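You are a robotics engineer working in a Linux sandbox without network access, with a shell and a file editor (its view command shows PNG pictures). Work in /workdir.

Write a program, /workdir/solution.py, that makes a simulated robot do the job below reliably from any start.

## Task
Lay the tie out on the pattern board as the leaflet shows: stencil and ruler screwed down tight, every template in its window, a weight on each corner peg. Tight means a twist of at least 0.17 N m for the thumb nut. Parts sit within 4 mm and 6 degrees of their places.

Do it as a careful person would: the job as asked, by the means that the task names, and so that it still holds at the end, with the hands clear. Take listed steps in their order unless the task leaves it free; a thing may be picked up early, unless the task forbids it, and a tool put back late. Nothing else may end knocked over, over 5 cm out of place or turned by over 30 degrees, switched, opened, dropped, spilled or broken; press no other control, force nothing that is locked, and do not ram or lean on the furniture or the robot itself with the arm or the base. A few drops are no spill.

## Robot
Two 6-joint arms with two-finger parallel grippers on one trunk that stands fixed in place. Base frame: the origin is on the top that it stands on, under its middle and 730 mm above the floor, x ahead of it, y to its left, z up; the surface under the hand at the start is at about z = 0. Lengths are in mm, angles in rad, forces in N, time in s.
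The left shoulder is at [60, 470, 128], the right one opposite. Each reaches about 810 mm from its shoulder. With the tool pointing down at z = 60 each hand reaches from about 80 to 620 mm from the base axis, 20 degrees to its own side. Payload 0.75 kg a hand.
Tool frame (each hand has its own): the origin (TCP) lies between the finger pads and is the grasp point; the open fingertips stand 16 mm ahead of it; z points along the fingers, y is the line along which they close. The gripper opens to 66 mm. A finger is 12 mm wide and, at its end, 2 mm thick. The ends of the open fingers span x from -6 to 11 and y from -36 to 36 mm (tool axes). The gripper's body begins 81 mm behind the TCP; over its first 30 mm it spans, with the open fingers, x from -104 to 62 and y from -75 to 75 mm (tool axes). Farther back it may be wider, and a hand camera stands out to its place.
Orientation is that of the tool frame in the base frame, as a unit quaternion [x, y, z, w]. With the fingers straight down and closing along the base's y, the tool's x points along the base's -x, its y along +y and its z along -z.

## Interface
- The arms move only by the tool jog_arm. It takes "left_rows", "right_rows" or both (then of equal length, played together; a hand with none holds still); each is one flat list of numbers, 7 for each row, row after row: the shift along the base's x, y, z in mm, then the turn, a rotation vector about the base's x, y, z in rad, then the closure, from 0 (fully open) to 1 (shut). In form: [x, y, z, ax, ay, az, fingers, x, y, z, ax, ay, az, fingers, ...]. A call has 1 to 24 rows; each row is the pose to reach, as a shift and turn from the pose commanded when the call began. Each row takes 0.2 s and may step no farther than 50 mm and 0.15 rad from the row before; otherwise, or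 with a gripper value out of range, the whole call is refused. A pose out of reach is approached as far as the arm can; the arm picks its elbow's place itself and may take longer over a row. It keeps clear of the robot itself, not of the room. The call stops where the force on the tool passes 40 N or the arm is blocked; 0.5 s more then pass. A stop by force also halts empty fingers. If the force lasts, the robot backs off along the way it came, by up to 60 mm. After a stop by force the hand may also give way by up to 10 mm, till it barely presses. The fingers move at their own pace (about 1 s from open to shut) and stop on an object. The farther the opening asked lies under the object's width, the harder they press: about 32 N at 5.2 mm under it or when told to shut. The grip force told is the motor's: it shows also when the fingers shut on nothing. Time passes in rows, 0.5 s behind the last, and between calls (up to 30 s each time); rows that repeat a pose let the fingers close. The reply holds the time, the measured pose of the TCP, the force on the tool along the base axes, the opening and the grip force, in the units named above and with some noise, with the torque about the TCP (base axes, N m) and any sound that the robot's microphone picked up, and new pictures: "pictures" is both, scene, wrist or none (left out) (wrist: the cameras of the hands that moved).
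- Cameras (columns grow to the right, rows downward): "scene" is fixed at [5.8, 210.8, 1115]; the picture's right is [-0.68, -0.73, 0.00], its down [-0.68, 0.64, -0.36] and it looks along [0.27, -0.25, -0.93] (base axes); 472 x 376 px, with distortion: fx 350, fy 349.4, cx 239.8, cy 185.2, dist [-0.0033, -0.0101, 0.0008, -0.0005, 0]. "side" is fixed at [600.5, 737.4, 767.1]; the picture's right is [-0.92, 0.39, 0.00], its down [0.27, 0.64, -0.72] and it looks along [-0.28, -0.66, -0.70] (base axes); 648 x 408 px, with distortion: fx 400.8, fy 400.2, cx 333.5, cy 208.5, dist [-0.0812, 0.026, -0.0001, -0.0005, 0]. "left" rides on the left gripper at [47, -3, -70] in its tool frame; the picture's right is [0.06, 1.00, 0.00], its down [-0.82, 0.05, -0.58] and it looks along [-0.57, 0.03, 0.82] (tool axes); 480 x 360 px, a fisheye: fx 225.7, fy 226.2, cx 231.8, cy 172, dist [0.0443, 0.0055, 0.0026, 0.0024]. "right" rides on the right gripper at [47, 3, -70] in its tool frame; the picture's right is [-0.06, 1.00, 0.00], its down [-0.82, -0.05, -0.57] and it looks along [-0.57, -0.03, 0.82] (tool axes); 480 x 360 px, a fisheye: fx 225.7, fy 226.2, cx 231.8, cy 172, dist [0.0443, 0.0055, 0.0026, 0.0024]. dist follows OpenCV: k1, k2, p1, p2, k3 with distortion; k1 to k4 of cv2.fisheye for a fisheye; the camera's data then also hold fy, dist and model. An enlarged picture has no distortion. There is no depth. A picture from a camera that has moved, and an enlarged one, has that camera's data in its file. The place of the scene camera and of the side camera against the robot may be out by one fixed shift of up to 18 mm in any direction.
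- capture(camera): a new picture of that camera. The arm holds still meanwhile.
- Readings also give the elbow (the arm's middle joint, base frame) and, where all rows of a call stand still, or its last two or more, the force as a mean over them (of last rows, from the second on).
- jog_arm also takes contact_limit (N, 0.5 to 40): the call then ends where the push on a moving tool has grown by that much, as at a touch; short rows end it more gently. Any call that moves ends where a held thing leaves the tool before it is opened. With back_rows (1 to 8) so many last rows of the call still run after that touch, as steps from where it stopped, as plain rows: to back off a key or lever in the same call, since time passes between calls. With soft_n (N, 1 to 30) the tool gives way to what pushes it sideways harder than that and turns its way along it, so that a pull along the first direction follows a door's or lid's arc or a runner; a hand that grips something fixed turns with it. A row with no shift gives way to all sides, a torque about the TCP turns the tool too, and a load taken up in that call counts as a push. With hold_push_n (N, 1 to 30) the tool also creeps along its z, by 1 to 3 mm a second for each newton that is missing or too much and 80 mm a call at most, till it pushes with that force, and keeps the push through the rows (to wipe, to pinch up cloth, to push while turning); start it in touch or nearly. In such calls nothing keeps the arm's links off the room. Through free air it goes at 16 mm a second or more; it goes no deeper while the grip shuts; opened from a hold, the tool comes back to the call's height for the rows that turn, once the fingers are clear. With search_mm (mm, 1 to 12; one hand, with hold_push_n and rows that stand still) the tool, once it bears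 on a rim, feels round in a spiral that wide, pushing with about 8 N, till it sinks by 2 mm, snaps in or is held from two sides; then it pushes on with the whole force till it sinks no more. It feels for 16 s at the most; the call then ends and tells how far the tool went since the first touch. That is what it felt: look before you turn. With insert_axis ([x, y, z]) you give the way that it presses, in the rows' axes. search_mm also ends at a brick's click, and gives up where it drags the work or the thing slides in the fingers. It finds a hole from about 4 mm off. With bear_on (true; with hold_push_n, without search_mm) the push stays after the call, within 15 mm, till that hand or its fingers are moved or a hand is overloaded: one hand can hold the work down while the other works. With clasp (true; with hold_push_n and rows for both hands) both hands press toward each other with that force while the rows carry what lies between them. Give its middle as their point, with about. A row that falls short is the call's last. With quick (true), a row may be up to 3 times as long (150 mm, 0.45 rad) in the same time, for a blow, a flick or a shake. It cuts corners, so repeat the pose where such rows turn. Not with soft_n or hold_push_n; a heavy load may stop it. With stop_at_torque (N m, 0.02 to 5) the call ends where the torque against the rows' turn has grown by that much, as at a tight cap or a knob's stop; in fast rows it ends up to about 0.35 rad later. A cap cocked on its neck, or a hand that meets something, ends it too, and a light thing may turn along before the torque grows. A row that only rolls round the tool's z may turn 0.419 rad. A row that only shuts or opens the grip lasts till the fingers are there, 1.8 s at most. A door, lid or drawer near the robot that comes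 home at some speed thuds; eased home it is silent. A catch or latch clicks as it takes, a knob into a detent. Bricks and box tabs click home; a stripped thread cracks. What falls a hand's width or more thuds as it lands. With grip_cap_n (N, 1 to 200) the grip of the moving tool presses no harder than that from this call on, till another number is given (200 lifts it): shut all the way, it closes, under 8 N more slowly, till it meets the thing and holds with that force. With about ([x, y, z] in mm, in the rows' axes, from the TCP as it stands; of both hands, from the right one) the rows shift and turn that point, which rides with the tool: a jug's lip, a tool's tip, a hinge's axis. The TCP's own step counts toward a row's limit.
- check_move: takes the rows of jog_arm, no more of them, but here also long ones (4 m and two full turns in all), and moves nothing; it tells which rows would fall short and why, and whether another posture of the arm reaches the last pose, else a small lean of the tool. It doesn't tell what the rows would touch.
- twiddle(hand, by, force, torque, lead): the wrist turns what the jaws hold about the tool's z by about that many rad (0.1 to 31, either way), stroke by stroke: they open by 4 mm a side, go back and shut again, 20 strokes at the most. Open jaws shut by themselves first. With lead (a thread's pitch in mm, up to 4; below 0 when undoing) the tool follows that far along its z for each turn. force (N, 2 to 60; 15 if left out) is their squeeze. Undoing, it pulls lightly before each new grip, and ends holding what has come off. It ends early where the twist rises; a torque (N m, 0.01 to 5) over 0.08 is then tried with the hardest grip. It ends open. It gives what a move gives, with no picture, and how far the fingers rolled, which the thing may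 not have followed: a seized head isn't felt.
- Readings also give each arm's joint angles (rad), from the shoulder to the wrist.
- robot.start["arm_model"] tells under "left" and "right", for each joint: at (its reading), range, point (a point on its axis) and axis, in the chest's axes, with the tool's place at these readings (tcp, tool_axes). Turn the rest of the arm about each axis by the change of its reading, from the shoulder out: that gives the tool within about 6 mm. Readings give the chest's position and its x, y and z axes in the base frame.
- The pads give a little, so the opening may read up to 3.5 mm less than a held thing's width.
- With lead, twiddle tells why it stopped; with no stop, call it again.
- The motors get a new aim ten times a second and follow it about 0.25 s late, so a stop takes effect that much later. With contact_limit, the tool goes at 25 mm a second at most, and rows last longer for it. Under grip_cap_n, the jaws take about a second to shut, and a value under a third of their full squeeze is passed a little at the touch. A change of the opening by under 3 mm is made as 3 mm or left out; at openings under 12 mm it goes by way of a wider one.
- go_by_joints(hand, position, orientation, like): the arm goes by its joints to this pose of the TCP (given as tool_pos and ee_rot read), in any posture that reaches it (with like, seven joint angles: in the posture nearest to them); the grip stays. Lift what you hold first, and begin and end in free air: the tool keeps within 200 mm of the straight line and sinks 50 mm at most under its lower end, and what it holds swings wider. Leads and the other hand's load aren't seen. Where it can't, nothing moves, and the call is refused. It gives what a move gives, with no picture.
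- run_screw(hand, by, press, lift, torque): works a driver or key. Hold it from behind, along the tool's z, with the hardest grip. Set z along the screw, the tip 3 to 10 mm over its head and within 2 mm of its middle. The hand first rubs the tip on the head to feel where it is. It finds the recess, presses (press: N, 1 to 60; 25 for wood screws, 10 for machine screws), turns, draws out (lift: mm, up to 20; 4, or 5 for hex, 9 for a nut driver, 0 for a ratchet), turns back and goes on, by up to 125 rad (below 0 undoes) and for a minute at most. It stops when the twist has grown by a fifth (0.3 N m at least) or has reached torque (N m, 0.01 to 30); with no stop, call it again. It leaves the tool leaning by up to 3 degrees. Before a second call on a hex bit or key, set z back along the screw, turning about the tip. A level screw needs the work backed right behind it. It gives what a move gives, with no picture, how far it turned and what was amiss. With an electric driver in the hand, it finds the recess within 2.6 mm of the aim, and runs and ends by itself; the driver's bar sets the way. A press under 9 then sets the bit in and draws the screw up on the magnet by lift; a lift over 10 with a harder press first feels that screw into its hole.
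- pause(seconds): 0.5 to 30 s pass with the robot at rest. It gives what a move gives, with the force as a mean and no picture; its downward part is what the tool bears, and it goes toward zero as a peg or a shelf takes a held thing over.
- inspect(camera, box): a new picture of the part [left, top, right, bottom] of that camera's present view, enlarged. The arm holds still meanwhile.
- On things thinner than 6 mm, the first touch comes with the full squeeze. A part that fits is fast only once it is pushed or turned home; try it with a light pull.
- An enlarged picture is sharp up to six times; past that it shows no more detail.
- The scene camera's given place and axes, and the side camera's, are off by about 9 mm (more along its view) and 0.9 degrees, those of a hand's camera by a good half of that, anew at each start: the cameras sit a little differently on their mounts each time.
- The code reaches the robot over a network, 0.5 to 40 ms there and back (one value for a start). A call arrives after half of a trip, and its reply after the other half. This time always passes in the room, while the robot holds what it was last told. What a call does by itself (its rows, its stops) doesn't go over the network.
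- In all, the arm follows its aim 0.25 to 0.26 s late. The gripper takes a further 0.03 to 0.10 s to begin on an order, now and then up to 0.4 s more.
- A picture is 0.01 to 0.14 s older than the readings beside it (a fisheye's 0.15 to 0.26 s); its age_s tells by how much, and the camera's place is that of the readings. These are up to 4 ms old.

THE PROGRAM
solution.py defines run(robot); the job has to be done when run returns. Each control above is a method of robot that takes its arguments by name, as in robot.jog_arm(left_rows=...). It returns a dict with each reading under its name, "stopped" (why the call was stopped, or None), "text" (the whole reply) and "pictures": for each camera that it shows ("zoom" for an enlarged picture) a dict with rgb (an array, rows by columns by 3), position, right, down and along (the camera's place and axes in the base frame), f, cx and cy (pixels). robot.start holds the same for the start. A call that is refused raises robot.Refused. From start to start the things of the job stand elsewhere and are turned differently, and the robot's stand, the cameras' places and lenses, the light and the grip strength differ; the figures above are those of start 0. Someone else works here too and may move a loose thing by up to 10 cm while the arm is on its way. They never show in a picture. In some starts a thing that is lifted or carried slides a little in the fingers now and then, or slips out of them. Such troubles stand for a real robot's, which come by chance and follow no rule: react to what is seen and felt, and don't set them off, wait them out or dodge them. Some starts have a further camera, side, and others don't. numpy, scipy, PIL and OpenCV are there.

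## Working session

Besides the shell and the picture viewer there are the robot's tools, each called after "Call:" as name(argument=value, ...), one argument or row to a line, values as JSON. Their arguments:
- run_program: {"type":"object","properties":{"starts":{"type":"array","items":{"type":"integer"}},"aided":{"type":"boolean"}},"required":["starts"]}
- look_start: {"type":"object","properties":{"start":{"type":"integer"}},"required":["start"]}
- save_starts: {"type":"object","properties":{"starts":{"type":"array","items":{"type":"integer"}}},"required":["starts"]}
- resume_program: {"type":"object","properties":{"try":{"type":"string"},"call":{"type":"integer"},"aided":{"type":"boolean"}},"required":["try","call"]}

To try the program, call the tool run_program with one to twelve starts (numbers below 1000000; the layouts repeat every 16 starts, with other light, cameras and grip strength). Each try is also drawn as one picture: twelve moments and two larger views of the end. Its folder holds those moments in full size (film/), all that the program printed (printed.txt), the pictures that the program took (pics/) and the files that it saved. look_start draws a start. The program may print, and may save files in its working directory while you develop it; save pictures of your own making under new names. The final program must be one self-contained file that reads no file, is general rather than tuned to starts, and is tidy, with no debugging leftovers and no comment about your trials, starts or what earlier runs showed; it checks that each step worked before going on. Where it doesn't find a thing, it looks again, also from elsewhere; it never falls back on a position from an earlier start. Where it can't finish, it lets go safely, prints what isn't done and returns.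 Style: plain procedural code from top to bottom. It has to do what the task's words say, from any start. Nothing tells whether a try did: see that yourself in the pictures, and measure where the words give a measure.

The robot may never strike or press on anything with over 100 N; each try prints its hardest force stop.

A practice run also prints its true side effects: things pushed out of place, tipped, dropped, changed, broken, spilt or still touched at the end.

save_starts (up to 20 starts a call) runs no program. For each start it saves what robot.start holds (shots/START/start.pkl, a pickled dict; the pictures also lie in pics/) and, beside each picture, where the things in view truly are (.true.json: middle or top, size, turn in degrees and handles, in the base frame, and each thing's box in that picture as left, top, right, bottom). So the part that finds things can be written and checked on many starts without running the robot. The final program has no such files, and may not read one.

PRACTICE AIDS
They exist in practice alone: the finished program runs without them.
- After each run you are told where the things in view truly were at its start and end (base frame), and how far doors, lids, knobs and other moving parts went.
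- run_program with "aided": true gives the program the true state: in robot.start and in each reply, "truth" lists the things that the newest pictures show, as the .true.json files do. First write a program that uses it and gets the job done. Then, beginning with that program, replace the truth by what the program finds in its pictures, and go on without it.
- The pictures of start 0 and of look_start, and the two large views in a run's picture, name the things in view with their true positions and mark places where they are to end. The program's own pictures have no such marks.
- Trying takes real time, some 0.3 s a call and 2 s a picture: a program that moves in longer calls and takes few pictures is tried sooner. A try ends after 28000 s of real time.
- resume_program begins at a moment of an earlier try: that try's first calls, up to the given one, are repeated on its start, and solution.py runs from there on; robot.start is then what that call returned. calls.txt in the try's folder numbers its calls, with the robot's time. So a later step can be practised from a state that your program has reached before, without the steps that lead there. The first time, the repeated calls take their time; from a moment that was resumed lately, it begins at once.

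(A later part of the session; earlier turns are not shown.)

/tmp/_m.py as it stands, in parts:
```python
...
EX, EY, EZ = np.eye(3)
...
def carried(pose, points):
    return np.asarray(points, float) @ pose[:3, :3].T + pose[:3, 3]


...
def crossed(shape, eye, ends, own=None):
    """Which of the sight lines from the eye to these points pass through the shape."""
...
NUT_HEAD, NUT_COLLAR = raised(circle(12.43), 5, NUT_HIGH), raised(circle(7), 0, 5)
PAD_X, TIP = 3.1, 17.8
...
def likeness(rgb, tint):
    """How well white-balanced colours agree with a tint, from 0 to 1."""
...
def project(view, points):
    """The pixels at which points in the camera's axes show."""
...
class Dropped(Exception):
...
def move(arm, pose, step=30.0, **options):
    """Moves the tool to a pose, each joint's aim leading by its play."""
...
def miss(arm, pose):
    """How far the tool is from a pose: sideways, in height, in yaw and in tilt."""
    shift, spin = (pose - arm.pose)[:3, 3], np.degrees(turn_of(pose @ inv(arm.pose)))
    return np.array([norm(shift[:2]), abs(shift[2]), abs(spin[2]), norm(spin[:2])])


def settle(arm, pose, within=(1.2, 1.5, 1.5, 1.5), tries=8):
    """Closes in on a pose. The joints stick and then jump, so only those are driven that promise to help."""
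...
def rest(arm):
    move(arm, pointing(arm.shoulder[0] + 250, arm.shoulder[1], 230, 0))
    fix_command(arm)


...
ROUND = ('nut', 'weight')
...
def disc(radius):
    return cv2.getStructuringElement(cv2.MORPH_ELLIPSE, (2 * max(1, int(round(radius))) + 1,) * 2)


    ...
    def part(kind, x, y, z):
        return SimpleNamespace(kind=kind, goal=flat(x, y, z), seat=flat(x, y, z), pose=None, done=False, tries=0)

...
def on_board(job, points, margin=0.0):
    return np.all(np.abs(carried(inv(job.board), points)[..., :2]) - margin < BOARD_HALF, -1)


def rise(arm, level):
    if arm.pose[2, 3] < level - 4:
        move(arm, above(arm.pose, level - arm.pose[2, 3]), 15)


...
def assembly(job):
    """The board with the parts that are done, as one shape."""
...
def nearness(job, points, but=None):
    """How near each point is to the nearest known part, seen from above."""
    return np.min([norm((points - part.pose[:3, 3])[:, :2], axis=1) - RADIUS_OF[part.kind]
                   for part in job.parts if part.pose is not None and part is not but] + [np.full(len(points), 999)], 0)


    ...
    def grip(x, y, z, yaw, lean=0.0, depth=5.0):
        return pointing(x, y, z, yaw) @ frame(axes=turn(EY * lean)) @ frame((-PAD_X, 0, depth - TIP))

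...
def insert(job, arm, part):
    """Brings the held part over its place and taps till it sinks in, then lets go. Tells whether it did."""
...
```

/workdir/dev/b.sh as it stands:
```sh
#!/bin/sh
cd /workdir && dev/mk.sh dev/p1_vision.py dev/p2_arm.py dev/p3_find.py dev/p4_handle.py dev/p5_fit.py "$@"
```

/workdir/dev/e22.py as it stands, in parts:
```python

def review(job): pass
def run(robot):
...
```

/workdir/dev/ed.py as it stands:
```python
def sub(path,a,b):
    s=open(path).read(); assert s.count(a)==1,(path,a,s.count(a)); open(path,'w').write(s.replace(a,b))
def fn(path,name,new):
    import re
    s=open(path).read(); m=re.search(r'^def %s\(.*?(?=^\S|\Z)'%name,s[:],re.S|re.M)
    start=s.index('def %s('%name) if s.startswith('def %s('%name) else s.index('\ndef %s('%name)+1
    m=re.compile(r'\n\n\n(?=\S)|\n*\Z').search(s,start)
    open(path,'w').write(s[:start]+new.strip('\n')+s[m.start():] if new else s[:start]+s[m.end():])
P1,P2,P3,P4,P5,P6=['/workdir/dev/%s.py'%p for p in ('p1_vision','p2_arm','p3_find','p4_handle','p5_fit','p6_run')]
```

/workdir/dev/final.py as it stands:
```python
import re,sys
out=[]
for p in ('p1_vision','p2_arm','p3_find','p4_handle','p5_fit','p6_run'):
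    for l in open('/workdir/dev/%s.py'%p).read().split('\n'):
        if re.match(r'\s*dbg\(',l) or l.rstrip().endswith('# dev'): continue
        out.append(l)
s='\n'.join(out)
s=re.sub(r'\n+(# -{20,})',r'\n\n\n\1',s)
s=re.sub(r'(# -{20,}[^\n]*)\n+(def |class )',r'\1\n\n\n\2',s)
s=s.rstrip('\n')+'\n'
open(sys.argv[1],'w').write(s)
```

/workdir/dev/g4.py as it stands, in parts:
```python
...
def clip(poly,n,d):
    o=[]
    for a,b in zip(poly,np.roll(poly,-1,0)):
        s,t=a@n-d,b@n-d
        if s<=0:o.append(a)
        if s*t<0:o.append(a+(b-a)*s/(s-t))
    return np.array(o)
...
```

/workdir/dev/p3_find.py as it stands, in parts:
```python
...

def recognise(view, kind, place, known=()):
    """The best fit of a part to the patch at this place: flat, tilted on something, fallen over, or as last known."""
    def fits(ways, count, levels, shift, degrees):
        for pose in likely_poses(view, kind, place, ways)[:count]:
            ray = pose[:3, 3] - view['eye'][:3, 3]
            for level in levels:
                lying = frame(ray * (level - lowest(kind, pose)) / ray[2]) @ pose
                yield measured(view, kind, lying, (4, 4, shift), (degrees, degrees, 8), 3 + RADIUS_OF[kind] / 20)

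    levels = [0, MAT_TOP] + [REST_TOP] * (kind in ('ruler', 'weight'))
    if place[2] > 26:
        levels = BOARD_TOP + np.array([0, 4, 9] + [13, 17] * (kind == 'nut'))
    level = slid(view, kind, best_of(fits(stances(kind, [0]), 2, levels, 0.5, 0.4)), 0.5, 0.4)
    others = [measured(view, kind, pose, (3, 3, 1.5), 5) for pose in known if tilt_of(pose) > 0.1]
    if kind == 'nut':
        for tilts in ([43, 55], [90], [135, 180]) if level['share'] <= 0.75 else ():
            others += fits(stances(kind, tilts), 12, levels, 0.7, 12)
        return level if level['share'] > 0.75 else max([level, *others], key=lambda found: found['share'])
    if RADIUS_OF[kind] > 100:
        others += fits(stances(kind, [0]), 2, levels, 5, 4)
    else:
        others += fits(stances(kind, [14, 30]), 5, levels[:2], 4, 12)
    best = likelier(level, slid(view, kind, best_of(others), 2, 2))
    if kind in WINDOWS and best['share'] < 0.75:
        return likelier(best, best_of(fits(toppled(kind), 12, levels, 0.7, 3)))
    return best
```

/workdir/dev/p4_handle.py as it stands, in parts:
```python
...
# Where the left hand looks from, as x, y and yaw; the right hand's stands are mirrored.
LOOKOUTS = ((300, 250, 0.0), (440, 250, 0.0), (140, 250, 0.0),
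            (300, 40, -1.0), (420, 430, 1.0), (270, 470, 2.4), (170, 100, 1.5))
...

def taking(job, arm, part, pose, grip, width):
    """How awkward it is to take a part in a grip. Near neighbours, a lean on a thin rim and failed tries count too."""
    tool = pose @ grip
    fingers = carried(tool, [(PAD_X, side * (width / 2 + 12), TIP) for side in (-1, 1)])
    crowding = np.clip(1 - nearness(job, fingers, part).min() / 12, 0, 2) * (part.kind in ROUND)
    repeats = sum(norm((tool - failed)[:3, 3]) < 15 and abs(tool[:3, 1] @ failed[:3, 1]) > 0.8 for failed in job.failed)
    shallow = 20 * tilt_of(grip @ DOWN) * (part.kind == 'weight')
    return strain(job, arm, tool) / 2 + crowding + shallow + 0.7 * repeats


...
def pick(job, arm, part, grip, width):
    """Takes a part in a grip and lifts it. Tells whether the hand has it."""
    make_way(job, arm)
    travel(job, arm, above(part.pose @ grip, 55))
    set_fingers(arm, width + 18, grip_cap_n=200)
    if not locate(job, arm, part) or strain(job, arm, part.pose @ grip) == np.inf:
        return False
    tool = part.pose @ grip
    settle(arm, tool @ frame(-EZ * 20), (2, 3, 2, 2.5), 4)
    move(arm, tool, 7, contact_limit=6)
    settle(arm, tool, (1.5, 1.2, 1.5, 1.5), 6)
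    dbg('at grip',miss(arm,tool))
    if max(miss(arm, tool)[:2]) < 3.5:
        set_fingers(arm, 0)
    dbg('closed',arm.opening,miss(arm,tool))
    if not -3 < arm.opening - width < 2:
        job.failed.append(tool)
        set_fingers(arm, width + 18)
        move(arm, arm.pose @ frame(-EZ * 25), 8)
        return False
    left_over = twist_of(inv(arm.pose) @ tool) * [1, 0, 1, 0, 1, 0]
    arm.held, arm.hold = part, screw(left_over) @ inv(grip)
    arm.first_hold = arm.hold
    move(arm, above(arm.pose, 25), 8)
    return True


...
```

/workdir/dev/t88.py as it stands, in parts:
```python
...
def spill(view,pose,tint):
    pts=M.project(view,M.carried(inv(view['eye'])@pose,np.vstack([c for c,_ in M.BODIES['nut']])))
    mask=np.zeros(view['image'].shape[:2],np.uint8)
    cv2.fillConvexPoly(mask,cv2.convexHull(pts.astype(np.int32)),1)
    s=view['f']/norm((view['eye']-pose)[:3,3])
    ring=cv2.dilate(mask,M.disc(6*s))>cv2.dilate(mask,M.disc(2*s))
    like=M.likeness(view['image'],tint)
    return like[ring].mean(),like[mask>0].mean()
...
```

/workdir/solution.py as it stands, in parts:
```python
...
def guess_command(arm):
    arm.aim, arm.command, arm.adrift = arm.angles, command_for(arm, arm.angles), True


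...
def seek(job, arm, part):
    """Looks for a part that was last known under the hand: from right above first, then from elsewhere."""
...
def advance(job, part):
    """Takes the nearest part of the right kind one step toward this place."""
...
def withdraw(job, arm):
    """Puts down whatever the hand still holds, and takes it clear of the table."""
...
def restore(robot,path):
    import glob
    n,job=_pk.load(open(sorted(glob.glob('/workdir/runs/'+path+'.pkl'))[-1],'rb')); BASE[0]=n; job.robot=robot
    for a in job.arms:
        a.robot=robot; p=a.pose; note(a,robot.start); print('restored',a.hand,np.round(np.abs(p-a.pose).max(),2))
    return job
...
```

```bash
cd /workdir/dev; for p in p1_vision p2_arm p3_find p4_handle p5_fit p6_run; do cp $p.py old8_$p.py; done
cat > /tmp/ed1.py <<'EOF'
import sys; sys.path.insert(0,'/workdir/dev')
from ed import *
sub(P3,'''def recognise(view, kind, place, known=()):''','''def spill(view, pose):
    """How much of a band round a nut's outline has the nut's tint too, as it has at a corner of the yellow template."""
    corners = carried(inv(view['eye']) @ pose, np.vstack([NUT_HEAD, NUT_COLLAR]))
    mask = np.zeros(view['image'].shape[:2], np.uint8)
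    cv2.fillConvexPoly(mask, cv2.convexHull(project(view, corners).astype(np.int32)), 1)
    scale = view['f'] / norm(corners[0])
    band = cv2.dilate(mask, disc(6 * scale)) > cv2.dilate(mask, disc(2 * scale))
    return likeness(view['image'], 'brass')[band].sum() / max(1, band.sum())


def recognise(view, kind, place, known=()):''')
sub(P3,'''        return level if level['share'] > 0.75 else max([level, *others], key=lambda found: found['share'])
''','''        best = level if level['share'] > 0.75 else max([level, *others], key=lambda found: found['share'])
        return dict(best, share=best['share'] - 0.7 * spill(view, best['pose']))
''')
sub(P4,'(140, 250, 0.0),','(120, 250, 0.0),')
sub(P4,'''def taking(job, arm, part, pose, grip, width):
    """How awkward it is to take a part in a grip. Near neighbours, a lean on a thin rim and failed tries count too."""
    tool = pose @ grip
    fingers = carried(tool, [(PAD_X, side * (width / 2 + 12), TIP) for side in (-1, 1)])
    crowding = np.clip(1 - nearness(job, fingers, part).min() / 12, 0, 2) * (part.kind in ROUND)
''','''def fouling(job, tool, width):
    """The share of the open fingertips that would come down on the board, its pegs or the parts that are done."""
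    if not on_board(job, tool[:3, 3], 50):
        return 0.0
    tool = inv(job.board) @ tool
    tips = [(PAD_X + x, side * (width / 2 + y), TIP - 2) for x, side, y in product((-7, 0, 7), (-1, 1), (6, 10, 14))]
    return crossed(assembly(job), carried(tool, -300 * EZ), carried(tool, tips)).mean()


def taking(job, arm, part, pose, grip, width):
    """How awkward it is to take a part in a grip. Near neighbours, a lean on a thin rim and failed tries count too."""
    tool, crowding = pose @ grip, 0.0
    if part.kind in ROUND:
        fingers = carried(tool, [(PAD_X, side * (width / 2 + 12), TIP) for side in (-1, 1)])
        crowding = np.clip(1 - nearness(job, fingers, part).min() / 12, 0, 2) + 14 * fouling(job, tool, width)
''')
sub(P4,'''    move(arm, tool, 7, contact_limit=6)
    settle(arm, tool, (1.5, 1.2, 1.5, 1.5), 6)
''','''    if not move(arm, tool, 7, contact_limit=6)['stopped'] or miss(arm, tool)[1] < 5:
        settle(arm, tool, (1.5, 1.2, 1.5, 1.5), 6)
''')
EOF
python3 /tmp/ed1.py; cd /workdir
for s in 57 66; do echo == $s; awk -F'[][]' '$2>790' runs/041_start$s/dbg.txt | grep -n "spot\|locate\|STOPPED\|STAND\|INSTALL\|closed\|at grip\|DROPPED\|verify weight" | cut -c1-150 | head -50; grep checkpoint runs/041_start$s/dbg.txt | tail -4; done
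```

```text
== 57
12:[810] INSTALL weight left 0.02 False 50 0.0
13:[813] locate weight 0.72 92 0.54 [230.11 197.31  16.56] [-0.17 -0.04 -0.12] 0.55
14:[816] at grip [0.42 0.07 0.18 0.06]
15:[817] closed 48.8 [1.14 0.15 0.17 0.5 ]
27:[838] verify weight True 0.46 0.82 73 0.46 [ 1.02 -0.97  0.42] [0.05 0.19 0.22] 
28:[838] INSTALL weight right 0.02 False 50 0.0
29:[844] locate weight 0.82 100 0.55 [ 230.15 -172.99   16.35] [ 0.15  0.7  -0.32] 0.32
30:[848] at grip [0.34 0.28 0.17 0.22]
31:[849] closed 48.5 [1.08 0.77 0.17 0.49]
43:[870] verify weight True 0.6 0.9 92 0.6 [0.26 0.75 1.39] [ 0.18 -0.04 -0.1 ] 
44:[870] INSTALL weight right 0.02 True 50 0.0
45:[874] locate weight 0.81 99 0.55 [ 229.81 -263.35   16.32] [-0.63  0.26 -0.06] 0.43
46:[876] at grip [0.62 0.98 0.45 0.26]
47:[877] closed 49.0 [0.87 1.48 0.1  0.26]
50:[888] INSTALL weight left 0.01 False 50 0.0
51:[897] locate weight 0.76 97 0.43 [140.93   1.02  -0.34] [ 0.68  0.24 -1.4 ] 0.4
52:[899] at grip [0.72 0.22 0.02 0.17]
53:[900] closed 48.5 [1.01 0.22 0.13 0.17]
64:[922] verify weight True 0.33 0.68 59 0.33 [ 1.24 -1.41  0.17] [-0.07 -0.14 -0.1 ] 
65:[923] INSTALL weight right 0.0 False 50 0.0
66:[929] locate weight 0.84 103 0.57 [ 229.76 -352.88   16.73] [-0.98  0.71  0.11] 0.58
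67:[933] at grip [0.47 0.89 0.09 0.33]
68:[934] closed 48.2 [0.6  0.76 0.16 0.31]
69:  [937] STOPPED stopped in row 10 (right hand): the held thing left the tool; the commanded pose is now the measured one
70:[937] DROPPED weight [ 318.22 -136.96   80.05]
72:[941] spot weight [ 319.2  -187.33   14.  ] 0.39 40 0.31 24.4 [ 318.53 -188.47   17.35]
74:[945] spot weight [ 319.69 -188.55   14.  ] 0.8 112 0.56 28.67 [ 317.92 -185.32   19.47]
75:[945] INSTALL weight right 1.02 False 50 0.0
76:[949] locate weight 0.79 97 0.55 [ 318.52 -184.66   19.8 ] [0.6  0.66 0.34] 28.15
77:  [957] STOPPED stopped in row 3 (right hand): the force on the tool passed its limit at 40 N (the readings are from after the stop); the commanded
78:[957] at grip [2.75 5.58 0.05 0.36]
79:[957] closed 65.8 [2.75 5.58 0.05 0.36]
80:[959] INSTALL weight right 1.0 False 50 0.0
81:[965] locate weight 0.86 91 0.62 [ 318.06 -183.74   19.4 ] [-0.46  0.92 -0.4 ] 29.61
82:[970] at grip [1.27 0.99 0.19 0.91]
83:[971] closed 48.8 [0.67 2.2  0.63 0.72]
95:[992] verify weight True 0.57 0.88 92 0.57 [0.55 0.8  1.09] [ 0.14 -0.08 -0.2 ] 
107:[1010] verify weight True 0.43 0.77 79 0.43 [ 0.59 -0.51  0.66] [-0.04 -0.26 -0.1 ] 
109:[1014] verify weight True 0.38 0.74 73 0.38 [ 0.89 -1.07  0.66] [ 0.04 -0.6  -0.2 ] 
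115:[1026] verify weight True 0.57 0.87 88 0.57 [0.4  1.11 0.84] [ 0.17 -0.08 -0.03] 
117:[1030] verify weight True 0.56 0.86 87 0.56 [0.63 0.82 0.27] [-0.24 -0.47 -0.06] 
checkpoint p11 810
checkpoint p12 838
checkpoint p13 870
checkpoint p14 922
== 66
1:[796] locate weight 0.84 103 0.64 [227.2  176.83  17.02] [-0.11 -1.34  0.27] 0.63
2:[798] at grip [0.22 0.23 0.04 0.09]
3:[799] closed 48.2 [0.23 0.43 0.11 0.09]
4:  [802] STOPPED stopped in row 7 (left hand): the held thing left the tool; the commanded pose is now the measured one
5:[802] DROPPED weight [364.21 143.22  80.83]
7:[806] spot weight [319.64 150.88  38.8 ] 0.85 96 0.64 21.09 [316.71 149.34  33.88]
8:[806] INSTALL weight left 0.57 False 50 0.0
9:[810] locate weight 0.74 81 0.49 [317.79 149.16  35.09] [ 1.08 -0.18  1.21] 21.81
10:[813] at grip [0.4  0.81 0.17 0.12]
11:[814] closed 4.4 [10.49  8.52  0.62  1.69]
12:[816] INSTALL weight left 1.3 False 50 0.0
13:[820] locate weight 0.39 46 0.25 [315.11 149.28  35.84] [-2.68  0.12  0.76] 29.58
15:[824] spot weight [409.08  79.36  38.8 ] 0.22 4 0.1 0.01 [406.37  47.56  24.84]
17:[828] spot weight [408.82  76.33  38.8 ] 0.11 3 0.05 0.04 [396.56  61.22  24.8 ]
18:[832] spot weight [344.21 159.14  38.8 ] 0.93 126 0.59 0.76 [346.63 157.22  25.51]
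19:[832] INSTALL weight left 0.02 False 50 0.0
20:[835] locate weight 0.92 112 0.76 [347.02 156.39  25.6 ] [ 0.39 -0.83  0.09] 0.06
21:  [842] STOPPED stopped in row 3 (left hand): the force on the tool passed its limit at 47 N (the readings are from after the stop); the commanded 
22:[842] at grip [ 1.39 12.65  0.05  0.83]
23:[842] closed 66.0 [ 1.39 12.65  0.05  0.83]
24:[844] INSTALL weight left 0.72 False 50 0.0
25:[847] locate weight 0.93 114 0.77 [347.17 156.31  25.77] [ 0.15 -0.08  0.16] 0.14
26:[856] at grip [ 2.88 12.47  0.01  0.86]
27:[856] closed 66.0 [ 2.88 12.47  0.01  0.86]
28:[858] INSTALL weight left 1.16 False 50 0.0
29:[864] locate weight 0.87 106 0.64 [347.19 156.01  25.88] [ 0.02 -0.3   0.11] 0.37
30:[869] at grip [0.44 0.03 0.01 0.31]
31:[870] closed 48.4 [0.61 1.06 0.15 0.19]
42:[889] verify weight True 0.6 0.93 78 0.6 [-0.27  0.32  0.59] [-0.45 -0.12 -0.24] 
43:[889] INSTALL weight right 0.02 False 50 0.0
44:[894] locate weight 0.8 98 0.61 [ 228.36 -193.02   16.05] [-0.28  0.45 -0.6 ] 0.32
45:[896] at grip [0.97 0.51 0.05 0.06]
46:[897] closed 49.1 [0.57 0.02 0.05 0.06]
57:[916] verify weight True 0.57 0.92 81 0.57 [0.05 0.24 0.53] [-0.22 -0.43 -0.05] 
58:[916] INSTALL weight right 0.02 True 50 0.0
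59:[919] locate weight 0.78 95 0.58 [ 228.83 -282.8    16.09] [-0.31  0.54 -0.23] 0.39
60:[921] at grip [1.07 0.49 0.07 0.35]
61:[922] closed 48.2 [1.46 0.05 0.29 0.21]
62:  [924] STOPPED stopped in row 3 (right hand): the held thing left the tool; the commanded pose is now the measured one
63:[924] DROPPED weight [ 231.89 -283.88   81.31]
64:[928] spot weight [ 230.59 -280.87   14.  ] 0.82 97 0.62 0.51 [ 228.96 -281.74   16.42]
65:[928] INSTALL weight right 0.02 True 50 0.0
66:[931] locate weight 0.81 101 0.59 [ 228.9  -281.52   16.4 ] [-0.06  0.22 -0.02] 0.49
67:[933] at grip [0.45 0.15 0.19 0.28]
68:[934] closed 48.2 [0.69 1.04 0.09 0.14]
69:  [938] STOPPED stopped in row 9 (right hand): the held thing left the tool; the commanded pose is now the measured one
70:[938] DROPPED weight [198.81 -87.55  81.32]
71:[942] spot weight [ 210.09 -122.08   14.  ] 0.86 109 0.64 0.32 [ 210.48 -123.12    8.25]
72:[942] INSTALL weight right 0.02 True 50 0.0
73:[947] locate weight 0.84 102 0.62 [ 210.31 -122.74    7.98] [-0.16  0.38 -0.27] 0.09
checkpoint p11 789
checkpoint p12 889
checkpoint p13 916
checkpoint p14 991
```

```bash
cd /workdir; cat > dev/e24.py <<'EOF'

def review(job): pass
def run(robot):
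    job=restore(robot,'041_start66/cp_p11')
    for a in job.arms: guess_command(a); a.closure=0.0
    part=job.parts[11]
    part.pose=None
    seek(job,job.arms[0],part)
    for _ in range(5):
        if not part.done: advance(job,part)
    for arm in job.arms: withdraw(job,arm)
    print([p.kind for p in job.parts if not p.done])
EOF
sed -i 's/^def review(job): pass/def review(job): pass\ndef withdraw(job,arm):\n    rise(arm,130); rest(arm)/' dev/e24.py; dev/b.sh dev/e24.py; cat dev/mk.sh; python3 -c "import ast;ast.parse(open('solution.py').read())"
```

```text
#!/bin/sh
# usage: mk.sh parts... ; builds solution.py with the dev harness
cd /workdir && cat "$@" dev/z_log.py > solution.py && python3 -c "import solution"
```

Call:
resume_program(
  try="041_start66",
  call=832,
)

```text
start 66: the program ran to its end; ended at 1184 s after 35 calls; force stops 0; side effects: none; picture: runs/042_start66/film.png
truly, at the start (base frame, mm): pattern board middle [395.0, -10.0, 28.0], turned -90.0 degrees; tie stencil middle [334.0, 358.0, 21.0], turned -82.0 degrees; guide ruler middle [230.0, -10.0, 20.0], turned -90.0 degrees; knot template middle [391.0, -337.0, 21.0], turned -70.0 degrees; upper blade template middle [483.0, -268.0, 21.0], turned -110.0 degrees; middle blade template middle [306.0, -381.0, 21.0], turned 81.0 degrees; lower blade template middle [310.0, -260.0, 21.0], turned -100.0 degrees; tip template middle [402.0, -426.0, 21.0], turned 146.0 degrees; collar template middle [474.0, -335.0, 21.0], turned -110.0 degrees; collar template middle [498.0, -424.0, 21.0], turned -149.0 degrees; pattern weight middle [228.0, 175.0, 20.0], turned -90.0 degrees; pattern weight middle [228.0, -195.0, 20.0], turned -90.0 degrees; pattern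 weight middle [228.0, -285.0, 20.0], turned -90.0 degrees; pattern weight middle [228.0, -375.0, 20.0], turned -90.0 degrees; thumb nut middle [177.0, 364.0, 11.0], turned -17.0 degrees; thumb nut middle [133.0, 351.0, 8.0], turned -48.0 degrees
truly, at the end (base frame, mm): pattern board middle [389.0, -14.0, 28.0], turned -91.0 degrees; tie stencil middle [389.0, -13.0, 37.0], turned -91.0 degrees; guide ruler middle [326.0, -13.0, 31.0], turned -90.0 degrees; knot template middle [412.0, 68.0, 37.0], turned -91.0 degrees; upper blade template middle [413.0, 26.0, 37.0], turned -91.0 degrees; middle blade template middle [413.0, -12.0, 37.0], turned -91.0 degrees; lower blade template middle [412.0, -51.0, 37.0], turned -91.0 degrees; tip template middle [409.0, -87.0, 37.0], turned -91.0 degrees; collar template middle [375.0, 67.0, 37.0], turned -91.0 degrees; collar template middle [448.0, 66.0, 37.0], turned -91.0 degrees; pattern weight middle [465.0, 143.0, 28.0], turned -25.0 degrees; pattern weight middle [228.0, -195.0, 20.0], turned -90.0 degrees; pattern weight middle [228.0, -285.0, 20.0], turned -90.0 degrees; pattern weight middle [228.0, -375.0, 20.0], turned -90.0 degrees; thumb nut middle [327.0, 81.0, 41.0], turned -102.0 degrees; thumb nut middle [325.0, -109.0, 41.0], turned -21.0 degrees
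['weight', 'weight', 'weight']
```

```bash
cd /workdir; cut -c1-160 runs/042_start66/dbg.txt; cat > dev/e25.py <<'EOF'

def review(job): pass
def withdraw(job,arm):
    rise(arm,130); rest(arm)
def run(robot):
    job=restore(robot,'041_start57/cp_p14')
    for a in job.arms: guess_command(a); a.closure=0.0
    part=job.parts[14]
    part.pose=None
    seek(job,job.arms[1],part)
    for _ in range(5):
        if not part.done: advance(job,part)
    for arm in job.arms: withdraw(job,arm)
    print([p.kind for p in job.parts if not p.done])
EOF
dev/b.sh dev/e25.py
```

```text
restored left 229.79
restored right 532.74
[3] spot weight [344.29 159.25  38.8 ] 0.88 119 0.59 0.72 [346.82 157.46  25.48]
[3] INSTALL weight left 0.93 False 50 0.0
[7] locate weight 0.95 116 0.76 [346.99 156.63  25.72] [ 0.16 -0.83  0.24] 0.06
[10] at grip [1.   0.07 0.18 0.92]
[11] closed 48.4 [0.91 0.03 0.18 0.92]
[15] hold 0.93 111 0.71 [0.27 0.17 0.42] [0.49 0.4  0.02]
[16] sighted 0.85 493 [-0.35 -0.88 -0.62] [-0.02  0.06  0.17]
[18] hold 0.97 113 0.67 [0.26 0.15 0.31] [0.3  0.4  0.15]
[19] sighted 0.85 499 [ 0.1   0.21 -0.56] [-0.1   0.08 -0.08]
[20] tap 0 1 [-0.02 -0.66 16.31] [ 0.5  -0.4   0.14]
[21]     press [-0.39 -0.54 14.23] [-1.0, 0.3, -0.3]
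[22]     press [-0.76  0.68 10.48] [-2.8, 2.8, 0.0]
[23]     press [-0.26  0.18  9.58] [-1.1, -0.1, 0.5]
[24] down 3.58 [-0.64  0.35  6.17]
[25] down -2 [-0.44 -0.16  1.17]
[31] sighted 0.79 509 [ 0.07 -0.1   0.02] [-0.12  0.02  0.09]
[31] verify weight True 0.61 0.96 81 0.61 [-0.13 -0.25  0.59] [-0.5  -0.07 -0.19] 
['weight', 'weight', 'weight']
```

Call:
resume_program(
  try="041_start57",
  call=945,
)

```text
start 57: the program ran to its end; ended at 1359 s after 47 calls; force stops 0; side effects: none; picture: runs/043_start57/film.png
truly, at the start (base frame, mm): pattern board middle [398.0, 12.0, 28.0], turned -90.0 degrees; tie stencil middle [382.0, 404.0, 21.0], turned 54.0 degrees; guide ruler middle [233.0, 11.0, 20.0], turned -90.0 degrees; knot template middle [372.0, -317.0, 21.0], turned 5.0 degrees; upper blade template middle [474.0, -240.0, 21.0], turned -105.0 degrees; middle blade template middle [371.0, -417.0, 21.0], turned 144.0 degrees; lower blade template middle [315.0, -239.0, 21.0], turned -100.0 degrees; tip template middle [504.0, -406.0, 21.0], turned 27.0 degrees; collar template middle [480.0, -313.0, 21.0], turned -110.0 degrees; collar template middle [407.0, -231.0, 21.0], turned -25.0 degrees; pattern weight middle [230.0, 196.0, 20.0], turned -90.0 degrees; pattern weight middle [232.0, -174.0, 20.0], turned -90.0 degrees; pattern weight middle [233.0, -264.0, 20.0], turned -90.0 degrees; pattern weight middle [234.0, -354.0, 20.0], turned -90.0 degrees; thumb nut middle [147.0, 328.0, 8.0], turned 40.0 degrees; thumb nut middle [188.0, 413.0, 17.0], turned -58.0 degrees
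truly, at the end (base frame, mm): pattern board middle [396.0, 12.0, 28.0], turned -90.0 degrees; tie stencil middle [396.0, 12.0, 37.0], turned -90.0 degrees; guide ruler middle [333.0, 11.0, 31.0], turned -90.0 degrees; knot template middle [418.0, 95.0, 37.0], turned -90.0 degrees; upper blade template middle [419.0, 53.0, 37.0], turned -90.0 degrees; middle blade template middle [420.0, 16.0, 37.0], turned -90.0 degrees; lower blade template middle [420.0, -25.0, 37.0], turned -91.0 degrees; tip template middle [417.0, -60.0, 37.0], turned -91.0 degrees; collar template middle [381.0, 93.0, 37.0], turned -90.0 degrees; collar template middle [455.0, 92.0, 37.0], turned -90.0 degrees; pattern weight middle [471.0, 169.0, 28.0], turned -141.0 degrees; pattern weight middle [471.0, -145.0, 28.0], turned -62.0 degrees; pattern weight middle [322.0, 170.0, 28.0], turned -142.0 degrees; pattern weight middle [320.0, -146.0, 28.0], turned -52.0 degrees; thumb nut middle [333.0, 107.0, 41.0], turned -5.0 degrees; thumb nut middle [333.0, -83.0, 41.0], turned -29.0 degrees
[]
```

```bash
cd /workdir; cut -c1-140 runs/043_start57/dbg.txt | head -20; dev/b.sh dev/p6_run.py; python3 dev/final.py /tmp/final.py; awk 'length>120' /tmp/final.py; python3 dev/unused.py /tmp/final.py
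```

```text
restored left 302.3
restored right 335.87
[2] sighted 0.82 530 [ 0.64 -1.35 -0.1 ] [-0.11 -0.08  0.14]
[3] spot weight [ 319.64 -188.62   14.  ] 0.8 115 0.57 28.75 [ 317.91 -184.95   19.33]
[3] INSTALL weight right 1.03 False 50 0.0
[8] locate weight 0.84 109 0.55 [ 318.19 -184.74   20.2 ] [0.28 0.21 0.87] 28.51
[11] at grip [2.81 5.59 0.33 0.4 ]
[11] closed 65.5 [2.81 5.59 0.33 0.4 ]
[13] INSTALL weight right 1.02 False 50 0.0
[18] locate weight 0.88 92 0.68 [ 317.98 -183.91   19.51] [-0.22  0.83 -0.69] 29.38
[21] at grip [1.2  0.99 0.07 0.3 ]
[22] closed 48.8 [0.99 1.87 0.2  0.25]
[26] hold 0.84 107 0.62 [ 0.65  0.3  -2.51] [-1.05  1.22  0.03]
[27] sighted 0.86 530 [-0.03  0.41 -0.19] [-0.07 -0.09 -0.01]
[29] hold 0.86 110 0.6 [ 0.64  0.29 -2.46] [-1.77  1.11  0.01]
[30] sighted 0.85 513 [ 0.16 -0.08  0.65] [ 0.07 -0.21  0.11]
[32] tap 0 2 [ 0.2   1.91 15.85] [ 0.35 -0.72  0.03]
[33]     press [-0.01  1.9  13.77] [-0.4, 1.0, 0.1]
[34]     press [-0.21  1.35 11.79] [-0.4, -0.3, 2.6]
[35]     press [-1.43 -0.26  6.75] [-1.6, -1.4, -0.2]
unused def run
undefined []
no docstring ['joined', 'placed', 'board_shape', 'inside', 'run']
```

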